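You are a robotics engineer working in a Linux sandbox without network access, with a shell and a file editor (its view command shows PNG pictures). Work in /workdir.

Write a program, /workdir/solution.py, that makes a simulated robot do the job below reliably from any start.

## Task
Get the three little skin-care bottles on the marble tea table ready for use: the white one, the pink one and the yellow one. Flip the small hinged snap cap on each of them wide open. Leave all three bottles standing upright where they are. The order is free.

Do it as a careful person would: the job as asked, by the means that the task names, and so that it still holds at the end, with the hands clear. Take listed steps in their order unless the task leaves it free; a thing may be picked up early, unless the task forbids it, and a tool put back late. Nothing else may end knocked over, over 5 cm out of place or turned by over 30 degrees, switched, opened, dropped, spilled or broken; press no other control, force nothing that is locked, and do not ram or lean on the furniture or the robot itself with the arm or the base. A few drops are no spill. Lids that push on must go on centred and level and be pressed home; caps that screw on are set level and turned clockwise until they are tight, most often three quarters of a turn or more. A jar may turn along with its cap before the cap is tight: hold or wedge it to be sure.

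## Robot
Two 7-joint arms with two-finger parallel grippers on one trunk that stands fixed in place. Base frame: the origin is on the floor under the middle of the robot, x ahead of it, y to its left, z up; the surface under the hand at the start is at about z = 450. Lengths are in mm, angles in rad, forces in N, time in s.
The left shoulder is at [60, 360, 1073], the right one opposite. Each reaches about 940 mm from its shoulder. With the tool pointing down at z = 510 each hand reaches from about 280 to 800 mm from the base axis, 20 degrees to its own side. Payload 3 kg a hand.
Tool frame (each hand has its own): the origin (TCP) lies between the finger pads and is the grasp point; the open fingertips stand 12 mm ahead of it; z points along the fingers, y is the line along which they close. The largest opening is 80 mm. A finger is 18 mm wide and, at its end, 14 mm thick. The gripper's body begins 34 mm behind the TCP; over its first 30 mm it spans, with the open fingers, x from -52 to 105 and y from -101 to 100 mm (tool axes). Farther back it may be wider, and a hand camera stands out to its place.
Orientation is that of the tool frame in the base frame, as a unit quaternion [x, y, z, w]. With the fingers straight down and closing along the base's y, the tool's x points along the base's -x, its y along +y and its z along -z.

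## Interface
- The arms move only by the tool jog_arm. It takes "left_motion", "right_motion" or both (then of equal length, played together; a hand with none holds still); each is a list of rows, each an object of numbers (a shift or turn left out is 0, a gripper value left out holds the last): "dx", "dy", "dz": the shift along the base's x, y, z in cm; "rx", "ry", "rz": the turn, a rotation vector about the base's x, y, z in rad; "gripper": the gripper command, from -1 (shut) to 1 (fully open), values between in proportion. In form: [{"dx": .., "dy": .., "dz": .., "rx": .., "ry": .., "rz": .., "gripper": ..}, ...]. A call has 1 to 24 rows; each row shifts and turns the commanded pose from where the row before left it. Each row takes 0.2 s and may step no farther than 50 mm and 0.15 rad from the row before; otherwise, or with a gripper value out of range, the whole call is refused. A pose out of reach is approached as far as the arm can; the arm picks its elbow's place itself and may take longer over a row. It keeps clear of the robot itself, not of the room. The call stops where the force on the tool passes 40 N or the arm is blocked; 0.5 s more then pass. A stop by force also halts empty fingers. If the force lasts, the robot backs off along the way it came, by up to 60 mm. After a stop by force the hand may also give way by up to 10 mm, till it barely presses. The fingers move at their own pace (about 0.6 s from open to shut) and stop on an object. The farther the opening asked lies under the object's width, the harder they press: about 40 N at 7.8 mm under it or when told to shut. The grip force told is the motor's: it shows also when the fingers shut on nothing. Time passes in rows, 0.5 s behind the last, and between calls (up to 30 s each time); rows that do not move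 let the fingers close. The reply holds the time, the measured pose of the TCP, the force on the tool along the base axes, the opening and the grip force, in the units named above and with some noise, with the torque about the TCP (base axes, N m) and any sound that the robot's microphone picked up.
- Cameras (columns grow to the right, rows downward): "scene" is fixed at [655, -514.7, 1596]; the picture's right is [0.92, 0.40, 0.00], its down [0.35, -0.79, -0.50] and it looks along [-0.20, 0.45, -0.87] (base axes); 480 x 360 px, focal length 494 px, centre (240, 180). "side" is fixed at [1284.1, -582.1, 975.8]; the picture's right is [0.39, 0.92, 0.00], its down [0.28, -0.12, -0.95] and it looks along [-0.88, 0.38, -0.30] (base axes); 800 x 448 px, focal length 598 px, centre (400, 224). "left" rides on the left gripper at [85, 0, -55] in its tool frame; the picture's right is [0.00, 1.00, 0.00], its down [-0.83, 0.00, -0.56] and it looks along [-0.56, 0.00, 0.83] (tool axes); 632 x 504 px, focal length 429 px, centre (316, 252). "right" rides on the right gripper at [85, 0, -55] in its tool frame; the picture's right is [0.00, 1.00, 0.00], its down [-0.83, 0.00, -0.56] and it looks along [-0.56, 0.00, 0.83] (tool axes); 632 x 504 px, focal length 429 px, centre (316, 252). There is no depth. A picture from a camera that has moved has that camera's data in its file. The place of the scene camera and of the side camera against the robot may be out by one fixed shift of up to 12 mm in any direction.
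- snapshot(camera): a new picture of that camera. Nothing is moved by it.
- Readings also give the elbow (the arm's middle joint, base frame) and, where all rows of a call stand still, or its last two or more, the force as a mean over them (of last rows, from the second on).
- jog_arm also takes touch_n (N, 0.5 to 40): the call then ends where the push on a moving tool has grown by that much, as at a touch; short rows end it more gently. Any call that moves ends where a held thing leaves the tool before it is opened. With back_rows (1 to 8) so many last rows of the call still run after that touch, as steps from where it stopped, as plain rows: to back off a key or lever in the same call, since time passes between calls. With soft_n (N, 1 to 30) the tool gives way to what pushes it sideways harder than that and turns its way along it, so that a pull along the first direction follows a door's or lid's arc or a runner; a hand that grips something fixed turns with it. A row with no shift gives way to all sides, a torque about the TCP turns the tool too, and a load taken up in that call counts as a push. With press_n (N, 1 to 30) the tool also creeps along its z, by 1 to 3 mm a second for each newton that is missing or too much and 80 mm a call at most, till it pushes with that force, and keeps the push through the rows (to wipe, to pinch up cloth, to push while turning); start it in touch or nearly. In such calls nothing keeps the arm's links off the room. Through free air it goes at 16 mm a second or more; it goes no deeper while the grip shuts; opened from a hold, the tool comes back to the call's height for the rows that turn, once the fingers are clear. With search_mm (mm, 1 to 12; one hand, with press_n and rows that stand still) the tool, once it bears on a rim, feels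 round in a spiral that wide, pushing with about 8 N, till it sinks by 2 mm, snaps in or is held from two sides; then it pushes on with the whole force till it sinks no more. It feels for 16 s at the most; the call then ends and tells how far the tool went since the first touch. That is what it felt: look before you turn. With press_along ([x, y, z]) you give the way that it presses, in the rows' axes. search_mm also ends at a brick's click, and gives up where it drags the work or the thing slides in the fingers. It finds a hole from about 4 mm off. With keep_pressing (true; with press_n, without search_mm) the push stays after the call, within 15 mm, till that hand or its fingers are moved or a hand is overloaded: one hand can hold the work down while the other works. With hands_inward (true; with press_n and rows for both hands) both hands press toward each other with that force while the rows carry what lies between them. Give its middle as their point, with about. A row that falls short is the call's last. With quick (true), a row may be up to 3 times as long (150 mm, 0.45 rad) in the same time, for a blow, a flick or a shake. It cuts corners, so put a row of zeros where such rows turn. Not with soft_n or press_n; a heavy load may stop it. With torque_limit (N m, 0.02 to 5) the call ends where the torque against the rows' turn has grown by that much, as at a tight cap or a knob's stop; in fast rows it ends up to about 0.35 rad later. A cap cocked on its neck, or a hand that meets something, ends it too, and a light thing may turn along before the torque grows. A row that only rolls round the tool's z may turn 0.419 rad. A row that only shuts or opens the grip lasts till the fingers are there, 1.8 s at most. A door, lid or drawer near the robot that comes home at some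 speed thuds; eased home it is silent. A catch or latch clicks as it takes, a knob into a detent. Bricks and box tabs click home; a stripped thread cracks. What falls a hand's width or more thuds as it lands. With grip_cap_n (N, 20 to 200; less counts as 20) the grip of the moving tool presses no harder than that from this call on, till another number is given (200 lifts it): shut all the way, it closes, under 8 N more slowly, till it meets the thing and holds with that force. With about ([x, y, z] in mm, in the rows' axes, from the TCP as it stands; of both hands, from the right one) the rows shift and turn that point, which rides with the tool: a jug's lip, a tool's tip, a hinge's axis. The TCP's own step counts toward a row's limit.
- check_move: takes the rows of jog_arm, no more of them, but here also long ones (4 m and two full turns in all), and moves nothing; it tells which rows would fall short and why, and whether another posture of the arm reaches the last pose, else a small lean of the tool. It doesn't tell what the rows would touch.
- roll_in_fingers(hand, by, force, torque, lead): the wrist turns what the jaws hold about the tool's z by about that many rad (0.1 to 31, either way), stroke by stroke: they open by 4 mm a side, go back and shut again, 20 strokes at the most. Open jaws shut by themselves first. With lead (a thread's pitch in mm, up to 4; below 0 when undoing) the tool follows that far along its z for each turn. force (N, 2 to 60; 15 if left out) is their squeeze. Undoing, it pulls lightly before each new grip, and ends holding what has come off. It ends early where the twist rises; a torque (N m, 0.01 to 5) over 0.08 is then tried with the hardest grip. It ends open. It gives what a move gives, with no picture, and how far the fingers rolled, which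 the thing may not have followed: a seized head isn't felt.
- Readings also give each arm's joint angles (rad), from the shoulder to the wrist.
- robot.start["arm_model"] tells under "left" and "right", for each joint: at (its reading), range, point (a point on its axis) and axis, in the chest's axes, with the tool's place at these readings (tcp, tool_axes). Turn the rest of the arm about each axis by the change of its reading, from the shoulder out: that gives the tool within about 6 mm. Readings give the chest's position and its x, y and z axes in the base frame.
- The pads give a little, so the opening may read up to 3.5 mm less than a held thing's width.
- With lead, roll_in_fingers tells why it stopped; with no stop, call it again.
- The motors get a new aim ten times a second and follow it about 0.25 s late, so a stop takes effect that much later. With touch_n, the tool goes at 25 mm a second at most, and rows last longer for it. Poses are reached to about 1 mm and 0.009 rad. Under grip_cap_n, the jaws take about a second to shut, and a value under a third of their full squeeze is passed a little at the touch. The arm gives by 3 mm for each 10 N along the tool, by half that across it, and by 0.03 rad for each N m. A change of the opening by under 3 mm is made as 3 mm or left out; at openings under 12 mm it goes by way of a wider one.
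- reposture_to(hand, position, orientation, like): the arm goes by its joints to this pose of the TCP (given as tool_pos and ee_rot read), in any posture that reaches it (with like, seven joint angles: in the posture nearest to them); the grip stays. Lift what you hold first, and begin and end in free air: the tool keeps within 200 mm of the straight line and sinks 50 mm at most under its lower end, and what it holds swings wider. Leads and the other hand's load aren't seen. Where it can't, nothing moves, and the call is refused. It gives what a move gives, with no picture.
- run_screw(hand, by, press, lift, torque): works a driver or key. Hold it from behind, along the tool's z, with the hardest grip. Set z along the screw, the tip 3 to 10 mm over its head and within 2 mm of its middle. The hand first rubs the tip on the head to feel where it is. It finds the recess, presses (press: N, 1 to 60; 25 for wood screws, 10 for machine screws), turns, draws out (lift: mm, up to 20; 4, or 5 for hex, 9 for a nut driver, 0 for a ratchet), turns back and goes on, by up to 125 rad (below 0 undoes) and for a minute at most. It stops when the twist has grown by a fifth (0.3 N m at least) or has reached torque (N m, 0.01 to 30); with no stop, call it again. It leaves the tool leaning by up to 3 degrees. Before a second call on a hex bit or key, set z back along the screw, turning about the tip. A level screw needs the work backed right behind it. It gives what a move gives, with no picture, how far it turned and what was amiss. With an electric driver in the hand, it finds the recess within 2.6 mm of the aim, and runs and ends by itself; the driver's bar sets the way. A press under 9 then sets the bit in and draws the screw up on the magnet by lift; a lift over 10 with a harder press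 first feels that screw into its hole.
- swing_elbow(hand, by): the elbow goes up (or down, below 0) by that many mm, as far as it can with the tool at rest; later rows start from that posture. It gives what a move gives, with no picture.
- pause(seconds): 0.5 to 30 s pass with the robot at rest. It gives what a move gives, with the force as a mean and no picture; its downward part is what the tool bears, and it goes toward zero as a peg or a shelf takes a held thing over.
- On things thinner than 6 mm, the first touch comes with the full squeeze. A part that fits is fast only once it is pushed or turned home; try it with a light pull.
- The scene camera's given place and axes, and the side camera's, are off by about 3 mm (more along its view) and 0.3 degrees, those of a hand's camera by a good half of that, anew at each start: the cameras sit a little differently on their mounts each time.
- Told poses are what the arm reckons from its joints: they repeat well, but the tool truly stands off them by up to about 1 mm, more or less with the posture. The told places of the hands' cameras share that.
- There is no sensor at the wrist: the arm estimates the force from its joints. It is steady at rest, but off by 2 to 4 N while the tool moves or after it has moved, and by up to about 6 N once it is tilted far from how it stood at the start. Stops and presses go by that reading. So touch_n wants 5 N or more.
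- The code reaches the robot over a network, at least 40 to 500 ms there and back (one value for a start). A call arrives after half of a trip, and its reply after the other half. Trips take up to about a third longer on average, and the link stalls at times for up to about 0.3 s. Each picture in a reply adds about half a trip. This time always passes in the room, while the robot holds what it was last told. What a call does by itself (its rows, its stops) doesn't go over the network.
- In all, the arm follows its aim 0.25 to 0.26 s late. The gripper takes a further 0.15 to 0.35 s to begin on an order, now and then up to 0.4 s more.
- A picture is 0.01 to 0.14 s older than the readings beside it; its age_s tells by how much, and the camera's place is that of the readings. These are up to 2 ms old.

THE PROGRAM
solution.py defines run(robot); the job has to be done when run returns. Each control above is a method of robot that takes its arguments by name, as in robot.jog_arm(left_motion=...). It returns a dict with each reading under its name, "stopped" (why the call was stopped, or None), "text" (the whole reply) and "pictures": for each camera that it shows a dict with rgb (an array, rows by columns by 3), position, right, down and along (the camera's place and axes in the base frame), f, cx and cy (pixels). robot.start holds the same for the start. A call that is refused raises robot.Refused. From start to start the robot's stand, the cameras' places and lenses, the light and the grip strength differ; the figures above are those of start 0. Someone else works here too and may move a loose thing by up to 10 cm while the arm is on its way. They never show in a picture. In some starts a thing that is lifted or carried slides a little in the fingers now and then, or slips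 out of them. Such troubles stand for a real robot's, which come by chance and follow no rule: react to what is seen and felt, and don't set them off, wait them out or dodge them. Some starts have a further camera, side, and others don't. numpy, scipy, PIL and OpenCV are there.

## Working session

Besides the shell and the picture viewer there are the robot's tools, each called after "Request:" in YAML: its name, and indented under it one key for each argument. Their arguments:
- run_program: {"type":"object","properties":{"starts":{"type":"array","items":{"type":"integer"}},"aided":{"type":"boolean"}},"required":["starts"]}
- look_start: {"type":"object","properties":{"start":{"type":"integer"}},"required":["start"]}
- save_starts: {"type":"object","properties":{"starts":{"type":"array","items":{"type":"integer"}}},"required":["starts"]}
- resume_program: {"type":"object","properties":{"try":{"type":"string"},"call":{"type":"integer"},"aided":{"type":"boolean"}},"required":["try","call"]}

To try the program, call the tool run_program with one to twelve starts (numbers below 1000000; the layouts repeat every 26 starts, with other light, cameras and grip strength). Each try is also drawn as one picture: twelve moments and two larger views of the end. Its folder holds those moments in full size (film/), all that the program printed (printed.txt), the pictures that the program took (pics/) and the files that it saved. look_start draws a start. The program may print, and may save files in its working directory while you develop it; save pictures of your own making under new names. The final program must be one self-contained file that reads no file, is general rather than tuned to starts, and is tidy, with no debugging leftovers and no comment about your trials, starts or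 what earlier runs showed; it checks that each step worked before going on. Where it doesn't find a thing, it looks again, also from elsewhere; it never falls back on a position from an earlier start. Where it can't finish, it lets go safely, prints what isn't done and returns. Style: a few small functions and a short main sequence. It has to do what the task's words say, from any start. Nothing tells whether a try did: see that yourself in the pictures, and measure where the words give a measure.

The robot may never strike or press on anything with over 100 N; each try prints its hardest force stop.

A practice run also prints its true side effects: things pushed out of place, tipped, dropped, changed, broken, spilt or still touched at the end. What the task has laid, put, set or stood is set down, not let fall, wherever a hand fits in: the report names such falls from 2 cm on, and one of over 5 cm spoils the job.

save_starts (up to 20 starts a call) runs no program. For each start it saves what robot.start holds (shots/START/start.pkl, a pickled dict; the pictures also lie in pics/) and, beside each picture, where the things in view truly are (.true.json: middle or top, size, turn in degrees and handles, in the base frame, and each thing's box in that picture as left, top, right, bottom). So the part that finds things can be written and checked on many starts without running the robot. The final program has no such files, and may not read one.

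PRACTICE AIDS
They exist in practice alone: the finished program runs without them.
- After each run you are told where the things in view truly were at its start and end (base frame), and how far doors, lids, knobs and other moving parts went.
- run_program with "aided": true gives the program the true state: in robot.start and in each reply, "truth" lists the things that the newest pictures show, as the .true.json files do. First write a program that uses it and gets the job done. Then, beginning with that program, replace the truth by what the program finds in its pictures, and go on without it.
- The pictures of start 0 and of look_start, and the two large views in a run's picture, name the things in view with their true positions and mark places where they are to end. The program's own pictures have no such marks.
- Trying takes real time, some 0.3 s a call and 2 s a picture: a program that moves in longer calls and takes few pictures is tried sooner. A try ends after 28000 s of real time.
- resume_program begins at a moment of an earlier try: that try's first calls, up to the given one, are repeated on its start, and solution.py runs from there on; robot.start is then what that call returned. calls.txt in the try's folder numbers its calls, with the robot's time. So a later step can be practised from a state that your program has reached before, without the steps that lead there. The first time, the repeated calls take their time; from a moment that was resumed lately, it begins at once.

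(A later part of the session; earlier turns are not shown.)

```bash
cd /workdir && ls -la && cat lib1.py && cat common1.py && cat aided2.py
```

```text
total 72
drwxr-xr-x  6 agent agent 4096 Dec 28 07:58 .
drwxr-xr-x 22 root  root  4096 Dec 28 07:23 ..
-rw-r--r--  1 agent agent 4804 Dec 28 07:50 aided1.py
-rw-r--r--  1 agent agent 3560 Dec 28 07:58 aided2.py
-rw-r--r--  1 agent agent 1486 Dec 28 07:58 common1.py
-rw-r--r--  1 agent agent 1900 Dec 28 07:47 kin.py
-rw-r--r--  1 agent agent 2977 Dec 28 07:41 lib0.py
-rw-r--r--  1 agent agent 2800 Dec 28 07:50 lib1.py
-rw-r--r--  1 agent agent  418 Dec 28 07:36 m.py
-rw-r--r--  1 agent agent  455 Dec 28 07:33 mont.py
drwxr-xr-x  2 agent agent 4096 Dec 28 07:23 pics
drwxr-xr-x 14 agent agent 4096 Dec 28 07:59 runs
drwxr-xr-x 28 agent agent 4096 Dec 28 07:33 shots
-rw-r--r--  1 agent agent 7860 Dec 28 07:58 solution.py
drwxr-xr-x  3 agent agent 4096 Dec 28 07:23 start0
-rw-r--r--  1 agent agent  933 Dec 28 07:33 summ.py
import pickle
import numpy as np
from scipy.spatial.transform import Rotation

UP = np.array([0.0, 0.0, 1.0])
CAMERA_AT = np.array([85.0, 0.0, -55.0])
CAMERA_ALONG = np.array([-0.56, 0.0, 0.83])
def level(a): return np.array([np.cos(a), np.sin(a), 0.0])
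def turn(v): return Rotation.from_rotvec(v).as_matrix()
def rotvec(m): return Rotation.from_matrix(m).as_rotvec()
def row(d=(0,0,0), w=(0,0,0)):
    return dict(zip(('dx','dy','dz','rx','ry','rz'), map(float, [*np.divide(d,10), *w])))
def down_frame(x):
    return np.stack([x, np.cross(-UP, x), -UP], 1)

class Arm:
    def __init__(self, robot, name):
        self.robot, self.name = robot, name
        self.model = robot.start['arm_model'][name]
        self.chest = np.array(robot.start['chest position']), np.array(robot.start['chest axes']).T
        self.note(robot.start); self.aim = self.pose
    def note(self, reply):
        self.reply = reply
        read = lambda key: np.array(reply[f'{self.name}_{key}'], float)
        self.pose = read('tool_pos'), Rotation.from_quat(read('ee_rot')).as_matrix()
        self.force, self.width, self.joints = read('contact_force'), float(read('grip_width')), read('joint angles')
        self.stopped = reply['stopped']
    def jog(self, rows, **options):
        for i in range(0, len(rows), 24):
            self.note(self.robot.jog_arm(**{self.name+'_motion': rows[i:i+24]}, **options))
            if self.stopped: print('STOP', self.stopped); break
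    def follow(self, poses, step=45, opening=None, **options):
        rows = []
        for p, R in poses:
            d, w = p - self.aim[0], rotvec(R @ self.aim[1].T)
            n = int(max(np.linalg.norm(d)/step, np.linalg.norm(w)/0.14)) + 1
            rows += [row(d/n, w/n)]*n
            self.aim = p, R
        if opening is not None: rows[0] = dict(rows[0], gripper=opening/40-1)
        self.jog(rows, **options)
        err = np.linalg.norm(self.pose[0]-self.aim[0]), np.linalg.norm(rotvec(self.pose[1]@self.aim[1].T))
        if err[0] > 2.5 or err[1] > 0.025:
            print('OFF', self.name, (self.pose[0]-self.aim[0]).round(1), round(err[1],3), self.joints); self.aim = self.pose
            return False
        return True
    def move(self, pose, **k):
        return self.follow([pose], **k) or (not self.stopped and self.follow([pose], **k))
    def grip(self, opening):
        self.jog([dict(row(), gripper=opening/40-1), row()])
    def look(self):
        r = self.robot.snapshot(camera=self.name); self.truth = r.get('truth')
        return r['pictures'][self.name]

def grasp(ang, lean, roll, side):
    f = level(ang); a = np.cross(UP, f)
    return turn(a*np.radians(lean)) @ turn(f*np.radians(roll)) @ down_frame(a*side)
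def view(target, R, dist):
    return target - R @ (CAMERA_AT + dist*CAMERA_ALONG), R
KEYS = {'yellow':'baby oil','pink':'face lotion','white':'hand gel'}
TRUTH = {}; LOG=[]
def learn(t, clock=None):
    for x in t or []:
        if x['name'] in ('mandarin','snack tub'): k=(x['name'],round(x['centre'][2]/20)) 
        else: k=x['name']
        if x['name']=='mandarin': continue
        if k in TRUTH and 'lid' not in x['name'] and np.linalg.norm(np.subtract(TRUTH[k]['centre'],x['centre']))>12: print('MOVED',k,TRUTH[k]['centre'],x['centre'],TRUTH[k].get('yaw'),x.get('yaw'),clock)
        TRUTH[k]=x
def shot(arm, tag):
    pic = arm.look(); learn(arm.truth or arm.reply.get('truth'), tag)
    LOG.append((tag, arm.name, pic, dict(TRUTH), arm.pose, arm.width)); return pic
def cap(col):
    t = TRUTH[KEYS[col]+' bottle lid']; ax=np.array(t['axis'],float); ax[2]=0; ax/=np.linalg.norm(ax)
    f = np.cross(ax, UP)*-1
    return np.array(t['pivot'])+f*16.5+UP*10, np.arctan2(f[1],f[0])
def rep(arm, col, tag):
    r=arm.reply; learn(r.get('truth'), tag); l=TRUTH[KEYS[col]+' bottle lid']; b=TRUTH.get(KEYS[col]+' bottle',{})
    print('  ',col,tag,'t',r['clock'],arm.pose[0],'F',arm.force,'M',r[arm.name+'_moment'],'w',arm.width,r[arm.name+'_gripper_force'],'lid',l['now'],l['pivot'],'bot',b.get('centre'),b.get('yaw'),'tilt',b.get('tilt'))
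    return l['now'], b.get('tilt',0)
def park(arm):
    s = 1 if arm.name=='left' else -1
    arm.move((np.r_[arm.aim[0][:2], 850], arm.aim[1]))
    arm.move((np.array([430, s*480, 900.]), down_frame(level(np.pi))), opening=80)
def do(arm, col, roll, side, N, LEAN=14, ROT=24):
    top, ang = cap(col)
    for _ in range(3):
        top, ang = cap(col); f=level(ang); a=np.cross(UP,f)
        R = grasp(ang, LEAN, roll, side)
        p = top + f*3 - UP*2 - R[:,2]*DEPTH
        arm.move((p+UP*110,R),opening=80)
        arm.move((p+UP*45,R)); shot(arm,col+' hover')
        if np.linalg.norm(cap(col)[0]-top)<5: break
    arm.move((p,R),step=12,opening=60)
    arm.grip(0); rep(arm,col,'shut')
    hinge = R.T @ (top - f*16.5 - UP*10 - p)
    hz = lambda: (arm.pose[0]+arm.pose[1]@hinge)[2]
    press = lambda n: dict(press_n=n, press_along=[0,0,-1])
    z0=hz(); F0=arm.force; M0=np.array(arm.reply[arm.name+'_moment'])
    arm.jog([row()]*8, keep_pressing=True, **press(N)); z1=hz()
    tilt=0; out=[]
    for k in range(12):
        arm.jog([row(w=-a*np.radians(ROT)/24)]*2, about=list(arm.pose[1]@hinge), keep_pressing=True, **press(N))
        learn(arm.reply.get('truth')); lid=TRUTH[KEYS[col]+' bottle lid']['now']; tilt=TRUTH.get(KEYS[col]+' bottle',{}).get('tilt',0)
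        F=arm.force-F0; M=np.array(arm.reply[arm.name+'_moment'])-M0+np.cross(-(arm.pose[1]@hinge)/1000,F)
        out.append((M@a*1000,F@f,F[2],hz()-z1,lid,tilt))
        if tilt>7 or hz()-z1<-9: break
    for n,v in zip(('M','Ff','N','sink','lid','tilt'),np.array(out).T): print('      %5s'%n,' '.join('%6.1f'%x for x in v))
    arm.jog([row()]*6, **press(3)); rep(arm,col,'ease')
    if tilt>7:
        print('SLID',col)
        arm.aim=arm.pose; arm.move((p+UP*1,R),step=2); rep(arm,col,'back')
    arm.grip(60); lid,_=rep(arm,col,'open')
    arm.aim=arm.pose
    arm.follow([(arm.pose[0]+UP*30,arm.pose[1])]); arm.move((p+UP*50,R),opening=56); shot(arm,col+' ajar'); lid,_=rep(arm,col,'ajar')
    if lid>8:
        top,ang=cap(col); f=level(ang); h=top-f*16.5-UP*10
        def at(th):
            w=np.interp(th,[40,90],[56,24]); edge = R@np.array([0,w/2*np.sign(R[:,1]@f),12])
            low=np.interp(th,[20,60,120],[3,5,0]); r=np.interp(th,[20,50,90,150],[38,34,33,29]); th=np.radians(th)
            return h+r*(f*np.cos(th)+UP*np.sin(th))-UP*low-edge, R
        def at(th):
            w=56; edge = R@np.array([0,w/2*np.sign(R[:,1]@f),12])
            low=np.interp(th,[20,60,120],[3,5,0]); r=np.interp(th,[20,50,90,150],[38,34,33,29]); th=np.radians(th)
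            return h+r*(f*np.cos(th)+UP*np.sin(th))-UP*low-edge, R
        p0=at(lid)[0]+f*6
        arm.move((p0,R),step=12)
        ths=np.linspace(lid,150 if col!='white' else 80,21); out=[]
        for i in range(0,21,3):
            arm.follow([at(t) for t in ths[i:i+3]],step=5); learn(arm.reply.get('truth'))
            out.append((ths[i+2],TRUTH[KEYS[col]+' bottle lid']['now'],TRUTH.get(KEYS[col]+' bottle',{}).get('tilt',0)))
            if out[-1][2]>7: break
        for n,v in zip(('th','lid','tilt'),np.array(out).T): print('      %5s'%n,' '.join('%6.1f'%x for x in v))
        arm.follow([(arm.aim[0]+UP*30+f*10,R)]); arm.move((p+UP*70-f*20,R),opening=80); shot(arm,col+' end')
    arm.move((p+UP*160,R))
    print('RESULT',col,rep(arm,col,'end'))
def run(robot):
    learn(robot.start['truth'])
    L,Rt=Arm(robot,'left'),Arm(robot,'right')
    park(Rt)
    try:
        L.move((np.array([500,200,850.]),down_frame(level(np.pi))))
        do(L,'yellow',0,-1,N); park(L)
        Rt.move((np.array([500,-150,850.]),down_frame(level(np.pi))))
        do(Rt,'pink',0,1,N)
        Rt.move((np.array([560,-150,850.]),down_frame(level(np.pi))))
        do(Rt,'white',-15,1,N)
    finally:
        pickle.dump(LOG,open('log.pkl','wb'))
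```

```bash
cd /workdir && cat kin.py && cat m.py && ls runs && ls runs/011_start1 && cat shots/0/pics/*scene*.true.json | head -120
```

```text
import numpy as np,pickle
from scipy.spatial.transform import Rotation as Rot
from lib0 import *
D=pickle.load(open('shots/1/start.pkl','rb'))
CH=np.array([0,0,1073.])
def fk(h,q):
    m=D['arm_model'][h]; R=np.eye(3); t=np.zeros(3); pts=[];ax=[]
    for p,a,q0,qi in zip(m['point'],m['axis'],m['at'],q):
        p=np.array(p);a=np.array(a); a=a/np.linalg.norm(a)
        pts.append(R@p+t+CH); ax.append(R@a)
        Ri=Rot.from_rotvec(a*(qi-q0)).as_matrix()
        t=t+R@(p-Ri@p); R=R@Ri
    return R@np.array(m['tcp'])+t+CH, R@np.array(m['tool_axes']).T, np.array(pts), np.array(ax)
def ik(h,p,R,q=None,it=150):
    m=D['arm_model'][h]; lim=np.array(m['range']); q=np.array(m['at'] if q is None else q,float)
    for _ in range(it):
        p0,R0,pts,ax=fk(h,q)
        e=np.r_[(p-p0)/300,Rot.from_matrix(R@R0.T).as_rotvec()]
        if np.linalg.norm(e)<5e-4: return q,True
        J=np.r_[np.cross(ax,p0-pts).T/300,ax.T]
        dq=J.T@np.linalg.solve(J@J.T+1e-3*np.eye(6),e)
        q=np.clip(q+dq*min(1,0.3/np.abs(dq).max()),lim[:,0]+.02,lim[:,1]-.02)
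    return q,False
def grasp(ang,lean,roll,side):
    f=az(ang); a=np.cross(UP,f)   # a: left of tab direction
    R=frame(-UP,a*side)
    return Rot.from_rotvec(a*np.radians(lean)).as_matrix()@Rot.from_rotvec(f*np.radians(roll)).as_matrix()@R
if __name__=='__main__':
    for h,c,ang in (('right',(715,-90,600),55),('right',(715,-190,600),55),('right',(765,-90,600),55),('right',(430,20,600),180),('right',(430,-80,600),180),('left',(430,-80,600),180),('left',(450,120,590),180),('left',(450,220,590),180)):
        for side in (1,-1):
            for lean in (20,12,-12):
                for roll in (0,-20,-35):
                    if roll and ang==180: continue
                    R=grasp(ang,lean,roll,side); q,ok=ik(h,np.array(c),R)
                    print(h,c,'side',side,'lean',lean,'roll',roll,'z',R[:,2].round(2),ok,q.round(2))
import sys,glob
from PIL import Image,ImageDraw
out=sys.argv[1]; W=int(sys.argv[2]); fs=sys.argv[3:]
ims=[Image.open(f).convert('RGB') for f in fs]
w=max(i.width for i in ims);h=max(i.height for i in ims)
im=Image.new('RGB',(w*W,h*((len(ims)+W-1)//W)))
for i,(p,f) in enumerate(zip(ims,fs)):
    ImageDraw.Draw(p).text((4,4),'/'.join(f.split('/')[-3::2]),fill=(255,255,0)); im.paste(p,(w*(i%W),h*(i//W)))
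im.save(out)
002_start1
004_start1
005_start1
006_start1
007_start1
008_start1
009_start1
010_start1
011_start1
011_start2
011_start3
011_start4
calls.txt
film
film.png
log.pkl
pics
printed.txt
solution.py
{"time_s": 0.0, "things": [{"name": "hand gel bottle lid", "centre": [715.0, -190.0, 593.0], "handles": [[726.0, -174.0, 596.0]], "moves": "turns", "axis": [0.82, -0.57, 0.0], "pivot": [705.0, -204.0, 588.0], "now": -0.0, "shut_open": [0.0, 150.0], "box": [323, 300, 342, 317]}, {"name": "face lotion bottle lid", "centre": [429.0, -80.0, 593.0], "handles": [[410.0, -80.0, 596.0]], "moves": "turns", "axis": [0.0, 1.0, 0.0], "pivot": [446.0, -80.0, 588.0], "now": -0.0, "shut_open": [0.0, 150.0], "box": [217, 206, 234, 221]}, {"name": "baby oil bottle lid", "centre": [449.0, 120.0, 583.0], "handles": [[431.0, 120.0, 586.0]], "moves": "turns", "axis": [0.0, 1.0, 0.0], "pivot": [467.0, 120.0, 578.0], "now": -0.0, "shut_open": [0.0, 150.0], "box": [259, 144, 274, 157]}, {"name": "baby oil bottle", "centre": [450.0, 120.0, 514.0], "size": [62.0, 45.0, 128.0], "yaw": -90.0, "tilt": 0, "foot_top_z": [450.0, 578.0], "box": [256, 154, 276, 187]}, {"name": "snack tub", "centre": [665.0, -585.0, 618.0], "size": [160.0, 152.0, 135.0], "yaw": 145.0, "tilt": 0, "foot_top_z": [550.0, 685.0]}, {"name": "wipes pack", "centre": [900.0, 300.0, 487.0], "size": [190.0, 120.0, 75.0], "yaw": 180.0, "tilt": 0, "foot_top_z": [450.0, 525.0], "box": [410, 146, 480, 208]}, {"name": "food tub lid", "centre": [665.0, -585.0, 542.0], "size": [181.0, 180.0, 16.0], "yaw": 145.0, "tilt": 0, "foot_top_z": [534.0, 550.0]}, {"name": "fruit bowl", "centre": [395.0, -380.0, 509.0], "size": [297.0, 292.0, 117.0], "yaw": 145.0, "tilt": 0, "foot_top_z": [450.0, 567.0], "box": [78, 267, 222, 360]}, {"name": "mandarin",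 "centre": [421.0, -416.0, 477.0], "size": [62.0, 62.0, 46.0], "yaw": -130.0, "tilt": 0, "foot_top_z": [454.0, 500.0], "box": [147, 349, 173, 360]}, {"name": "kitchen roll", "centre": [970.0, 0.0, 580.0], "size": [92.0, 92.0, 260.0], "yaw": 180.0, "tilt": 0, "foot_top_z": [450.0, 710.0], "box": [431, 238, 480, 314]}, {"name": "mandarin", "centre": [353.0, -385.0, 477.0], "size": [62.0, 62.0, 46.0], "yaw": 180.0, "tilt": 0, "foot_top_z": [454.0, 500.0], "box": [125, 324, 153, 354]}]}
```

View /workdir/start0/pics/000_side.png

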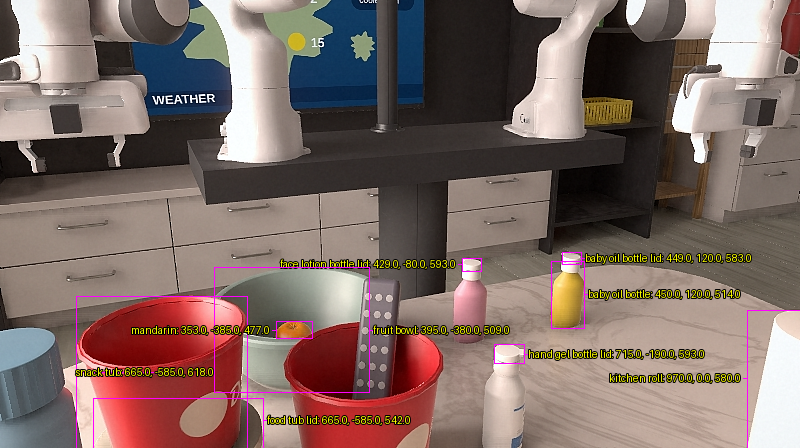

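```bash
cd /workdir && cat runs/011_start2/printed.txt && ls runs/011_start2/pics runs/010_start1/pics && python3 -c "
import pickle
D=pickle.load(open('shots/1/start.pkl','rb'))
print(D.keys()); print(D['arm_model'])
"
```

```text
   yellow shut t 11.7 [445.9 170.4 590.1] F [1.5 0.2 0.1] M [-0.01, 0.0, 0.24] w 34.7 36.6 lid 0.0 [466.0, 170.0, 579.0] bot [450.0, 170.0, 514.0] -90.0 tilt 0
          M  499.5  526.0  213.7   -6.4  101.8  196.6   15.2   22.7   48.5  190.7  108.2   25.8
         Ff    0.8   -0.2    0.3    1.4    1.3    2.4    1.0    1.4    1.1    2.0    2.2    2.6
          N    8.9   12.6   17.0   13.1   13.5   11.9   14.0   12.7   13.7   14.6   16.4   15.1
       sink   -0.0   -0.2   -0.3   -0.5   -0.3   -0.4   -0.6   -0.3   -0.4   -0.4   -0.2   -0.1
        lid    0.2    0.3    2.7    5.9    7.7    9.6   11.5   13.7   15.1   17.1   19.3   21.2
       tilt    1.0    2.0    2.0    1.0    1.0    1.0    1.0    1.0    1.0    2.0    1.0    2.0
   yellow ease t 27.6 [453.2 169.3 596.9] F [-0.5  0.6  3.2] M [-0.17, -0.09, 0.22] w 35.0 36.8 lid 22.9 [467.0, 170.0, 579.0] bot [450.0, 170.0, 514.0] -90.0 tilt 0
   yellow open t 29.6 [453.1 169.2 596.9] F [-1.2  1.3 -1.9] M [-0.18, -0.06, 0.2] w 59.9 0.0 lid 39.2 [467.0, 170.0, 578.0] bot [450.0, 170.0, 514.0] -90.0 tilt 0
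OFF left [-1.2  0.5 -2.4] 0.002 [-0.056  0.908  0.319  2.224 -0.836  0.304 -0.574]
   yellow ajar t 32.2 [446.2 169.4 640.5] F [-0.6 -0.5 -2.9] M [0.03, -0.15, 0.09] w 56.0 0.1 lid 39.2 [467.0, 170.0, 578.0] bot [450.0, 170.0, 514.0] -90.0 tilt 0
         th   50.3   66.9   83.5  100.1  116.8  133.4  150.0
        lid   46.2   67.5   86.1  103.2  119.5  134.8  150.0
       tilt    0.0    0.0    0.0    0.0    0.0    0.0    0.0
   yellow end t 45.2 [446.2 170.7 749.8] F [ 0.   0.  -1.5] M [-0.06, -0.28, 0.14] w 79.8 0.1 lid 150.0 [467.0, 170.0, 578.0] bot [450.0, 170.0, 514.0] -90.0 tilt 0
RESULT yellow (150.0, 0)
   pink shut t 59.2 [426.  -30.7 599.8] F [ 0.8 -0.3 -0.4] M [-0.08, 0.03, -0.1] w 35.0 36.8 lid 0.0 [446.0, -30.0, 589.0] bot [429.0, -30.0, 519.0] -90.0 tilt 0
          M    9.2    2.4 -189.9   -3.6   94.6  214.5 -228.5  -93.9  226.4  152.3   36.8   83.1
         Ff   -2.1   -0.8   -0.2   -0.7   -0.4    1.0   -1.9   -0.3    1.5    1.3    0.9    0.8
          N   12.1   14.5   15.9   13.5   15.3   13.6   15.6   13.8   16.8   12.5   16.9   12.9
       sink   -0.2   -0.2   -0.3   -0.3   -0.3   -0.3   -0.3   -0.2   -0.3   -0.4   -0.4   -0.3
        lid    0.4    2.4    4.8    6.7    8.5   10.8   12.5   14.5   16.8   19.1   20.5   22.6
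       tilt    1.0    1.0    1.0    1.0    1.0    1.0    1.0    1.0    1.0    1.0    1.0    1.0
   pink ease t 75.2 [432.3 -30.8 607.2] F [1.  1.7 2.2] M [-0.13, -0.02, -0.08] w 34.7 36.0 lid 24.2 [446.0, -30.0, 589.0] bot [429.0, -30.0, 519.0] -90.0 tilt 0
   pink open t 76.6 [432.1 -30.8 606.1] F [ 1.4 -0.6  1. ] M [-0.14, 0.03, 0.02] w 59.9 0.1 lid 24.0 [446.0, -30.0, 589.0] bot [430.0, -30.0, 519.0] -90.0 tilt 0
   pink ajar t 78.9 [426.6 -30.5 650.3] F [ 1.3 -0.7  0.1] M [0.02, 0.13, 0.04] w 55.7 0.0 lid 24.0 [446.0, -30.0, 589.0] bot [430.0, -30.0, 519.0] -90.0 tilt 0
         th   36.6   55.5   74.4   93.3  112.2
        lid   29.7   40.7   52.2   62.9   50.7
       tilt    0.0    1.0    3.0    4.0   10.0
MOVED face lotion bottle [442.0, -30.0, 521.0] [429.0, -30.0, 519.0] -90.0 -90.0 pink end
   pink end t 89.7 [425.7 -30.3 760.7] F [0.4 1.3 0.5] M [-0.24, 0.02, -0.12] w 79.8 0.1 lid 59.3 [446.0, -30.0, 589.0] bot [430.0, -30.0, 519.0] -90.0 tilt 0
RESULT pink (59.3, 0)
OFF right [0.5 1.2 2.2] 0.007 [ 0.524  1.044 -0.168  1.421 -0.283  0.778  1.22 ]
   white shut t 99.9 [ 716.8 -137.5  597.5] F [-0.5  1.4  0.5] M [-0.16, 0.05, 0.05] w 35.0 36.9 lid -0.0 [706.0, -153.0, 589.0] bot [715.0, -140.0, 519.0] 145.0 tilt 0
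          M  319.0 -132.4   81.3   95.4 -160.8 -172.3  -11.6   20.6   64.2  238.8 -130.2   41.5
         Ff   -3.4   -2.1   -2.8   -1.4   -2.2   -3.6   -1.3   -3.4   -2.3   -1.3   -3.6   -0.9
          N   13.1   10.8   12.6   11.8   13.5   14.5   11.7   14.1   13.2   10.6   13.0   13.2
       sink   -0.3    0.1   -0.0   -0.3    0.2    0.0   -0.4   -0.3   -0.3   -0.4   -0.5   -0.5
        lid    1.0    4.7    6.1    7.8    9.9   11.9   13.6   15.7   17.7   19.7   21.9   23.7
       tilt    0.0    1.0    1.0    0.0    1.0    0.0    0.0    0.0    0.0    0.0    0.0    0.0
   white ease t 115.9 [ 713.5 -142.1  604.6] F [1.7 0.6 4.7] M [-0.46, 0.04, -0.08] w 35.0 36.8 lid 23.4 [706.0, -154.0, 589.0] bot [715.0, -140.0, 519.0] 145.0 tilt 0
   white open t 117.5 [ 713.  -143.3  602.5] F [ 0.8  1.5 -0.2] M [-0.34, -0.08, -0.06] w 59.9 0.0 lid 23.2 [706.0, -153.0, 588.0] bot [716.0, -140.0, 519.0] 145.0 tilt 0
   white ajar t 120.6 [ 717.5 -137.   650.8] F [0.6 1.3 1.1] M [-0.25, -0.06, -0.05] w 56.0 0.1 lid 23.2 [706.0, -153.0, 588.0] bot [716.0, -140.0, 519.0] 145.0 tilt 0
         th   28.9   37.4   45.9   54.4   63.0   71.5   80.0
        lid   23.2   26.6   33.6   37.1   39.8   45.8   50.7
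       tilt    0.0    0.0    1.0    2.0    3.0    3.0    4.0
   white end t 134.9 [ 716.4 -136.   759.7] F [ 1.7  0.3 -0.3] M [-0.15, 0.03, -0.26] w 80.1 0.0 lid 86.4 [706.0, -153.0, 588.0] bot [715.0, -140.0, 519.0] 145.0 tilt 0
RESULT white (86.4, 0)
runs/010_start1/pics:
000_left.json
000_left.png
000_right.json
000_right.png
000_scene.json
000_scene.png
000_side.json
000_side.png
006_scene.json
006_scene.png
008_left.json
008_left.png
010_left.json
010_left.png
013_left.json
013_left.png
018_right.json
018_right.png
020_right.json
020_right.png
023_right.json
023_right.png
028_left.json
028_left.png
030_left.json
030_left.png
033_left.json
033_left.png
035_left.json
035_left.png
039_left.json
039_left.png
045_left.json
045_left.png
050_left.json
050_left.png
067_left.json
067_left.png
070_left.json
070_left.png
075_right.json
075_right.png
077_right.json
077_right.png
079_right.json
079_right.png
082_right.json
082_right.png
085_right.json
085_right.png
092_right.json
092_right.png
097_right.json
097_right.png
112_right.json
112_right.png
114_right.json
114_right.png
119_right.json
119_right.png
122_right.json
122_right.png
125_right.json
125_right.png
127_right.json
127_right.png
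130_right.json
130_right.png
136_right.json
136_right.png
141_right.json
141_right.png
143_right.json
143_right.png

runs/011_start2/pics:
000_left.json
000_left.png
000_right.json
000_right.png
000_scene.json
000_scene.png
000_side.json
000_side.png
007_left.json
007_left.png
031_left.json
031_left.png
044_left.json
044_left.png
053_right.json
053_right.png
077_right.json
077_right.png
087_right.json
087_right.png
095_right.json
095_right.png
119_right.json
119_right.png
131_right.json
131_right.png
dict_keys(['stopped', 'text', 'clock', 'left_tool_pos', 'left_ee_rot', 'left_contact_force', 'left_moment', 'left_grip_width', 'left_gripper_force', 'left_joint angles', 'left_elbow', 'right_tool_pos', 'right_ee_rot', 'right_contact_force', 'right_moment', 'right_grip_width', 'right_gripper_force', 'right_joint angles', 'right_elbow', 'chest position', 'chest axes', 'pictures', 'arm_model'])
{'left': {'at': [0.13509, 0.34872, 0.07086, 2.37295, -0.05952, 0.42185, 0.25621], 'range': [[-2.86234, 2.86234], [-1.72788, 1.72788], [-2.86234, 2.86234], [0.10472, 3.03687], [-2.86234, 2.86234], [-0.57596, 3.12414], [-3.64774, 2.07694]], 'point': [[60.0, 360.0, 0.0], [60.0, 360.0, 0.0], [167.0, 345.5, 297.0], [242.9, 329.3, 268.9], [468.8, 275.2, -47.9], [468.8, 275.2, -47.9], [553.8, 253.0, -154.9]], 'axis': [[0.0, 0.0, -1.0], [0.1346, 0.9909, 0.0], [-0.3386, 0.046, -0.9398], [0.2003, 0.9794, -0.0242], [-0.3957, 0.1035, 0.9125], [0.2532, 0.9674, 0.0001], [0.0005, -0.0002, 1.0]], 'slides': [False, False, False, False, False, False, False], 'tcp': [553.8, 253.0, -254.9], 'tool_axes': [[-1.0, -0.0003, 0.0005], [-0.0003, 1.0, 0.0002], [-0.0005, 0.0002, -1.0]]}, 'right': {'at': [0.32847, 0.40247, -0.01326, 2.28202, 0.01152, 0.45693, 0.30648], 'range': [[-2.86234, 2.86234], [-1.72788, 1.72788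], [-2.86234, 2.86234], [0.10472, 3.03687], [-2.86234, 2.86234], [-0.57596, 3.12414], [-3.64774, 2.07694]], 'point': [[60.0, -360.0, 0.0], [60.0, -360.0, 0.0], [177.1, -320.1, 290.8], [249.3, -296.6, 258.5], [481.3, -222.4, -49.7], [481.3, -222.4, -49.7], [565.2, -195.9, -156.7]], 'axis': [[0.0, 0.0, 1.0], [-0.3226, 0.9465, 0.0], [0.3707, 0.1263, 0.9201], [-0.311, 0.9504, -0.0052], [0.4209, 0.1328, -0.8973], [-0.3012, 0.9536, -0.0001], [0.0002, 0.0, -1.0]], 'slides': [False, False, False, False, False, False, False], 'tcp': [565.2, -195.9, -256.7], 'tool_axes': [[-1.0, 0.0005, -0.0002], [0.0005, 1.0, 0.0], [0.0002, 0.0, -1.0]]}}
```

```bash
cd /workdir && python3 m.py /tmp/a.png 3 runs/011_start2/pics/007_left.png runs/011_start2/pics/031_left.png runs/011_start2/pics/044_left.png runs/011_start2/pics/095_right.png runs/011_start2/pics/119_right.png runs/011_start2/pics/131_right.png; ls runs/008_start1/pics runs/008_start1/film; cat runs/008_start1/solution.py | tail -60; cat runs/008_start1/printed.txt
```

```text
runs/008_start1/film:
00_0s.png
01_7s.png
02_14s.png
03_14s.png
04_19s.png
05_25s.png
06_30s.png
07_36s.png
08_41s.png
09_41s.png
10_47s.png
11_49s.png

runs/008_start1/pics:
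000_left.json
000_left.png
000_right.json
000_right.png
000_scene.json
000_scene.png
000_side.json
000_side.png
006_right.json
006_right.png
014_right.json
014_right.png
015_left.json
015_left.png
018_right.json
018_right.png
024_right.json
024_right.png
026_right.json
026_right.png
031_right.json
031_right.png
035_right.json
035_right.png
040_right.json
040_right.png
045_right.json
045_right.png
047_right.json
047_right.png
048_left.json
048_left.png
    return frame(az(heading)*c-UP*s, az(heading)*s+UP*c)
def tr(r,key):
    out=[]
    for t in r.get('truth') or []:
        if key in t['name']:
            if 'now' in t: out.append('lid %.1f piv %s ax %s'%(t['now'],t['pivot'],t['axis']))
            else: out.append('bot %s yaw %s tilt %s'%(t['centre'],t['yaw'],t['tilt']))
    return ' | '.join(out)
def rep(b,h,key,tag=''):
    r=b.last
    snd=[l for l in r['text'].split('\n') if not l.startswith(('left','right','clock','chest'))]
    print(tag,r[h+'_tool_pos'],'F',r[h+'_contact_force'],'M',r[h+'_moment'],'w',r[h+'_grip_width'],r[h+'_gripper_force'],tr(r,key),r['stopped'],snd)
def jog(b,h,rows,**k):
    b.last=b.r.jog_arm(**{h+'_motion':rows},**k); return b.last
def row(d=(0,0,0),w=(0,0,0),g=None):
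    r=dict(dx=d[0]/10,dy=d[1]/10,dz=d[2]/10,rx=w[0],ry=w[1],rz=w[2])
    if g is not None: r['gripper']=g
    return r
def observer(b,h,target,heading,dist=270,look=26):
    R=tool(heading,look+34); R=R@np.diag([-1,-1,1.])
    al=R@np.array([-0.56,0,0.83])
    p=np.array(target)-al*dist-R@np.array([85,0,-55.])
    b.move(h,p+[0,0,60],R); b.move(h,p,R)
def state(r,key):
    lid=tilt=None
    for t in r.get('truth') or []:
        if key in t['name']:
            if 'now' in t: lid=t['now']
            else: tilt=t['tilt']
    return lid,tilt
def run(robot):
    b=Bot(robot); h='left'; key='baby'
    T={t['name']:t for t in robot.start['truth']}
    piv=np.array(T['baby oil bottle lid']['pivot']); c=piv-[17,0,0]
    observer(b,'right',c,90)
    R=frame([0,0,-1],[0,1,0])
    b.move(h,c+[-3,0,80],R,grip=0.4)
    b.move(h,c+[-3,0,13.5],R,step=15)
    b.snap('right'); rep(b,h,key)
    jog(b,h,[row(g=-1)]+[row()]*3); rep(b,h,key,'shut')
    jog(b,h,[row()]*10,press_n=25,keep_pressing=True); rep(b,h,key,'press')
    p,_=b.pose(h)
    jog(b,h,[row(w=(0,0.02,0))]*12+[row()]*2,about=list(piv-p),press_n=25,press_along=[0,0,-1]); rep(b,h,key,'rot')
    jog(b,h,[row()]*6,press_n=5,press_along=[0,0,-1]); rep(b,h,key,'ease')
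    p,_=b.pose(h)
    jog(b,h,[row(w=(0,0.04,0))]*9+[row()]*2,about=list(piv-p),press_n=5,press_along=[0,0,-1]); rep(b,h,key,'rot')
    b.snap('right'); b.snap('left')
    jog(b,h,[row(g=1)]+[row()]*3); rep(b,h,key,'open'); b.snap('right')
    p,R1=b.pose(h)
    b.move(h,p-R1[:,2]*40,R1); rep(b,h,key,'away')
    def at(th,r=33,low=6):
        th=np.radians(th); k=piv+[-r*np.cos(th),0,r*np.sin(th)]
        return k+[40,0,12-low]
    b.move(h,at(30)+[-15,0,40],R);b.move(h,at(30)+[-15,0,0],R);b.move(h,at(30)+[-15,0,0],R); b.snap('right')
    for th in range(30,151,10):
        b.move(h,at(th,low=np.interp(th,[80,120],[6,0])),R,step=4); rep(b,h,key,'th%d'%th)
        if th%30==0: b.snap('right')
        if state(b.last,key)[1]>10: break
    p,R1=b.pose(h)
    b.move(h,p+[-10,0,50],R1);b.snap('right'); b.snap('left'); rep(b,h,key,'away')
move right [449.   78.1 751.3] err [ 0.  -0.2  0.6] 0.003 stop None F [-3.9, -0.5, -0.8] q [0.094, 0.853, 0.592, 2.211, -0.391, -0.084, -0.723]
move right [449.   78.1 691.3] err [-0.5 -0.5 -0.8] 0.004 stop None F [-2.9, -2.0, 0.0] q [0.169, 1.005, 0.503, 2.115, -0.407, -0.15, -0.752]
move left [446. 220. 658.] err [-0.4  0.6  0.9] 0.005 stop None F [0.4, -1.4, 0.3] q [0.271, 0.735, -0.059, 2.445, -0.73, -0.052, -0.62]
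move left [446.  220.  591.5] err [ 0.4  0.1 -0.8] 0.004 stop None F [0.0, 0.2, 0.5] q [0.339, 0.96, -0.115, 2.302, -0.703, -0.15, -0.6]
 [446.4, 220.1, 590.7] F [0.0, 0.2, 0.5] M [-0.29, -0.15, 0.17] w 55.9 0.1 lid -0.0 piv [466.0, 220.0, 578.0] ax [0.0, 1.0, 0.0] | bot [450.0, 220.0, 514.0] yaw -90.0 tilt 0 None []
shut [446.0, 220.4, 590.8] F [-0.1, -0.3, 0.1] M [-0.02, -0.09, 0.02] w 36.1 27.6 lid -0.0 piv [465.0, 220.0, 579.0] ax [0.0, 1.0, 0.0] | bot [449.0, 220.0, 514.0] yaw -90.0 tilt 1 None []
press [448.7, 219.6, 590.2] F [-1.9, 2.3, 25.5] M [0.02, -0.3, 0.07] w 35.6 26.8 lid -0.0 piv [467.0, 219.0, 579.0] ax [0.0, 1.0, 0.0] | bot [450.0, 220.0, 514.0] yaw -90.0 tilt 0 None []
rot [454.1, 219.2, 593.3] F [0.3, 0.7, 26.1] M [-0.1, -0.56, 0.13] w 36.1 27.2 lid 11.2 piv [470.0, 219.0, 579.0] ax [0.0, 1.0, 0.01] | bot [452.0, 219.0, 514.0] yaw -90.0 tilt 1 None []
ease [451.1, 220.1, 593.8] F [1.4, -0.3, 4.8] M [-0.14, -0.05, -0.15] w 35.9 26.0 lid 13.9 piv [466.0, 220.0, 578.0] ax [0.0, 1.0, 0.0] | bot [450.0, 220.0, 514.0] yaw -90.0 tilt 0 None []
rot [457.1, 219.8, 598.5] F [2.3, -0.4, 3.5] M [-0.16, -0.02, -0.2] w 35.9 26.4 lid 34.9 piv [466.0, 220.0, 579.0] ax [-0.01, 1.0, 0.0] | bot [450.0, 220.0, 514.0] yaw -90.0 tilt 0 None []
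open [455.8, 220.4, 597.2] F [0.4, -1.0, -0.2] M [-0.04, -0.05, -0.14] w 79.8 0.1 lid 34.2 piv [466.0, 220.0, 578.0] ax [-0.01, 1.0, 0.0] | bot [450.0, 220.0, 514.0] yaw -90.0 tilt 0 None []
move left [478.5 220.6 630.1] err [-0.  -0.4 -0. ] 0.000 stop None F [-0.6, 0.0, -0.7] q [-0.237, 1.021, 0.454, 1.946, -0.387, 0.897, -1.084]
away [478.5, 220.2, 630.1] F [-0.6, 0.0, -0.7] M [-0.23, 0.01, -0.13] w 79.8 0.1 lid 34.2 piv [466.0, 220.0, 578.0] ax [-0.01, 1.0, 0.0] | bot [450.0, 220.0, 514.0] yaw -90.0 tilt 0 None []
move left [462.4 220.  640.5] err [ 0.5 -0.1  0.1] 0.006 stop None F [0.1, -0.4, -0.7] q [0.218, 0.805, -0.03, 2.354, -0.803, -0.03, -0.565]
move left [462.4 220.  600.5] err [ 0.1  0.4 -0.6] 0.003 stop None F [-0.7, -0.9, -0.2] q [0.271, 0.934, -0.077, 2.269, -0.798, -0.084, -0.553]
move left [462.4 220.  600.5] err [0.1 0.5 0.5] 0.003 stop None F [-0.3, -0.5, -0.7] q [0.269, 0.93, -0.075, 2.271, -0.798, -0.082, -0.555]
move left [477.4 220.  600.5] err [-0.4 -0.5 -0.1] 0.003 stop None F [-1.0, -0.8, 0.0] q [0.218, 0.937, -0.033, 2.232, -0.792, -0.035, -0.578]
th30 [477.0, 219.5, 600.4] F [-1.0, -0.8, 0.0] M [-0.01, -0.09, 0.02] w 79.8 0.1 lid 34.2 piv [466.0, 220.0, 578.0] ax [-0.01, 1.0, 0.0] | bot [450.0, 220.0, 514.0] yaw -90.0 tilt 0 None []
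move left [480.7 220.  605.2] err [ 0.2 -0.3 -0.4] 0.005 stop None F [-1.2, -1.0, -0.8] q [0.201, 0.927, -0.021, 2.232, -0.796, -0.028, -0.59]
th40 [480.9, 219.7, 604.8] F [-1.2, -1.0, -0.8] M [-0.16, -0.08, 0.11] w 79.8 0.0 lid 40.0 piv [466.0, 220.0, 578.0] ax [-0.01, 1.0, 0.0] | bot [450.0, 220.0, 514.0] yaw -90.0 tilt 0 None []
move left [484.8 220.  609.3] err [-0.1  0.1  0.4] 0.003 stop None F [-2.3, -1.7, -0.5] q [0.182, 0.913, -0.005, 2.234, -0.794, -0.009, -0.6]
th50 [484.7, 220.1, 609.7] F [-2.3, -1.7, -0.5] M [0.0, -0.26, -0.17] w 79.8 0.0 lid 47.1 piv [467.0, 220.0, 579.0] ax [-0.01, 1.0, 0.0] | bot [450.0, 220.0, 514.0] yaw -90.0 tilt 0 None []
move left [489.5 220.  612.6] err [0.6 0.6 0.4] 0.008 stop None F [-2.0, -1.7, -0.4] q [0.175, 0.904, 0.003, 2.227, -0.787, 0.012, -0.602]
th60 [490.1, 220.6, 613.0] F [-2.0, -1.7, -0.4] M [-0.22, -0.11, -0.04] w 79.8 0.3 lid 60.4 piv [466.0, 220.0, 578.0] ax [-0.01, 1.0, 0.0] | bot [450.0, 220.0, 514.0] yaw -90.0 tilt 0 None []
move left [494.7 220.  615. ] err [-0.6  0.  -0.3] 0.003 stop None F [-1.8, -1.2, 0.2] q [0.147, 0.904, 0.026, 2.22, -0.787, 0.026, -0.621]
th70 [494.1, 220.0, 614.7] F [-1.8, -1.2, 0.2] M [-0.09, -0.15, -0.06] w 79.8 0.1 lid 68.6 piv [466.0, 220.0, 578.0] ax [-0.01, 1.0, 0.0] | bot [450.0, 220.0, 514.0] yaw -90.0 tilt 0 None []
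move left [500.3 220.  616.5] err [ 0.   0.1 -0.4] 0.004 stop None F [-2.5, -1.4, 0.7] q [0.126, 0.902, 0.044, 2.206, -0.782, 0.045, -0.637]
th80 [500.3, 220.1, 616.1] F [-2.5, -1.4, 0.7] M [-0.26, -0.28, -0.03] w 79.8 0.2 lid 79.6 piv [466.0, 220.0, 578.0] ax [-0.01, 1.0, 0.0] | bot [450.0, 220.0, 514.0] yaw -90.0 tilt 0 None []
move left [506.  220.  618.5] err [-0.4 -0.1 -0.3] 0.006 stop None F [-1.9, -0.6, 0.2] q [0.112, 0.901, 0.059, 2.194, -0.773, 0.075, -0.649]
th90 [505.6, 219.9, 618.2] F [-1.9, -0.6, 0.2] M [-0.33, -0.28, -0.09] w 79.8 0.0 lid 89.0 piv [466.0, 220.0, 578.0] ax [-0.01, 1.0, 0.0] | bot [450.0, 220.0, 514.0] yaw -90.0 tilt 0 None []
move left [511.7 220.  619.5] err [ 0.9 -0.1 -0.1] 0.002 stop None F [-1.8, -0.6, 0.0] q [0.091, 0.904, 0.077, 2.18, -0.77, 0.082, -0.665]
th100 [512.6, 219.9, 619.4] F [-1.8, -0.6, 0.0] M [-0.41, -0.36, -0.01] w 79.8 0.1 lid 103.6 piv [466.0, 220.0, 578.0] ax [-0.01, 1.0, 0.0] | bot [450.0, 220.0, 514.0] yaw -90.0 tilt 0 None []
move left [517.3 220.  619.5] err [-0.7 -0.1 -0.2] 0.003 stop None F [-1.9, -0.8, 0.7] q [0.082, 0.908, 0.086, 2.169, -0.766, 0.093, -0.674]
th110 [516.6, 219.9, 619.3] F [-1.9, -0.8, 0.7] M [-0.1, -0.2, 0.1] w 79.8 0.0 lid 110.3 piv [466.0, 220.0, 578.0] ax [-0.01, 1.0, 0.0] | bot [450.0, 220.0, 514.0] yaw -90.0 tilt 0 None []
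move left [522.5 220.  618.6] err [-0.2  0.3  0.8] 0.007 stop None F [-2.0, -0.6, 0.9] q [0.084, 0.911, 0.082, 2.155, -0.766, 0.098, -0.674]
th120 [522.3, 220.3, 619.4] F [-2.0, -0.6, 0.9] M [-0.25, -0.14, -0.13] w 79.8 0.1 lid 118.8 piv [466.0, 220.0, 578.0] ax [-0.01, 1.0, 0.0] | bot [450.0, 220.0, 514.0] yaw -90.0 tilt 0 None []
move left [527.2 220.  615.3] err [ 0.3 -0.4  0.1] 0.003 stop None F [-1.2, -1.3, 0.6] q [0.063, 0.929, 0.103, 2.129, -0.756, 0.117, -0.695]
th130 [527.5, 219.6, 615.4] F [-1.2, -1.3, 0.6] M [-0.15, -0.11, -0.11] w 79.8 0.1 lid 130.1 piv [466.0, 220.0, 578.0] ax [-0.01, 1.0, 0.0] | bot [450.0, 220.0, 514.0] yaw -90.0 tilt 0 None []
move left [531.3 220.  611.2] err [ 0.  0. -0.] 0.006 stop None F [-0.7, -0.7, 0.3] q [0.063, 0.942, 0.105, 2.108, -0.752, 0.131, -0.698]
th140 [531.3, 220.0, 611.2] F [-0.7, -0.7, 0.3] M [-0.26, -0.02, -0.17] w 79.8 0.0 lid 140.3 piv [466.0, 220.0, 578.0] ax [-0.01, 1.0, 0.0] | bot [450.0, 220.0, 514.0] yaw -90.0 tilt 0 None []
move left [534.6 220.  606.5] err [-0.1 -0.3  0.2] 0.008 stop None F [-0.4, -0.9, 1.1] q [0.059, 0.96, 0.106, 2.093, -0.749, 0.124, -0.7]
th150 [534.5, 219.7, 606.7] F [-0.4, -0.9, 1.1] M [-0.14, 0.08, 0.07] w 79.8 0.1 lid 150.0 piv [467.0, 220.0, 578.0] ax [-0.01, 1.0, 0.0] | bot [450.0, 220.0, 514.0] yaw -90.0 tilt 0 None []
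move left [524.5 219.7 656.7] err [-0.2  0.3 -1.4] 0.002 stop None F [-0.5, 0.8, -0.3] q [0.019, 0.81, 0.148, 2.218, -0.74, 0.157, -0.707]
away [524.3, 220.0, 655.3] F [-0.5, 0.8, -0.3] M [-0.13, -0.04, -0.15] w 79.8 0.1 lid 150.0 piv [467.0, 220.0, 578.0] ax [-0.01, 1.0, 0.0] | bot [450.0, 220.0, 514.0] yaw -90.0 tilt 0 None []
```

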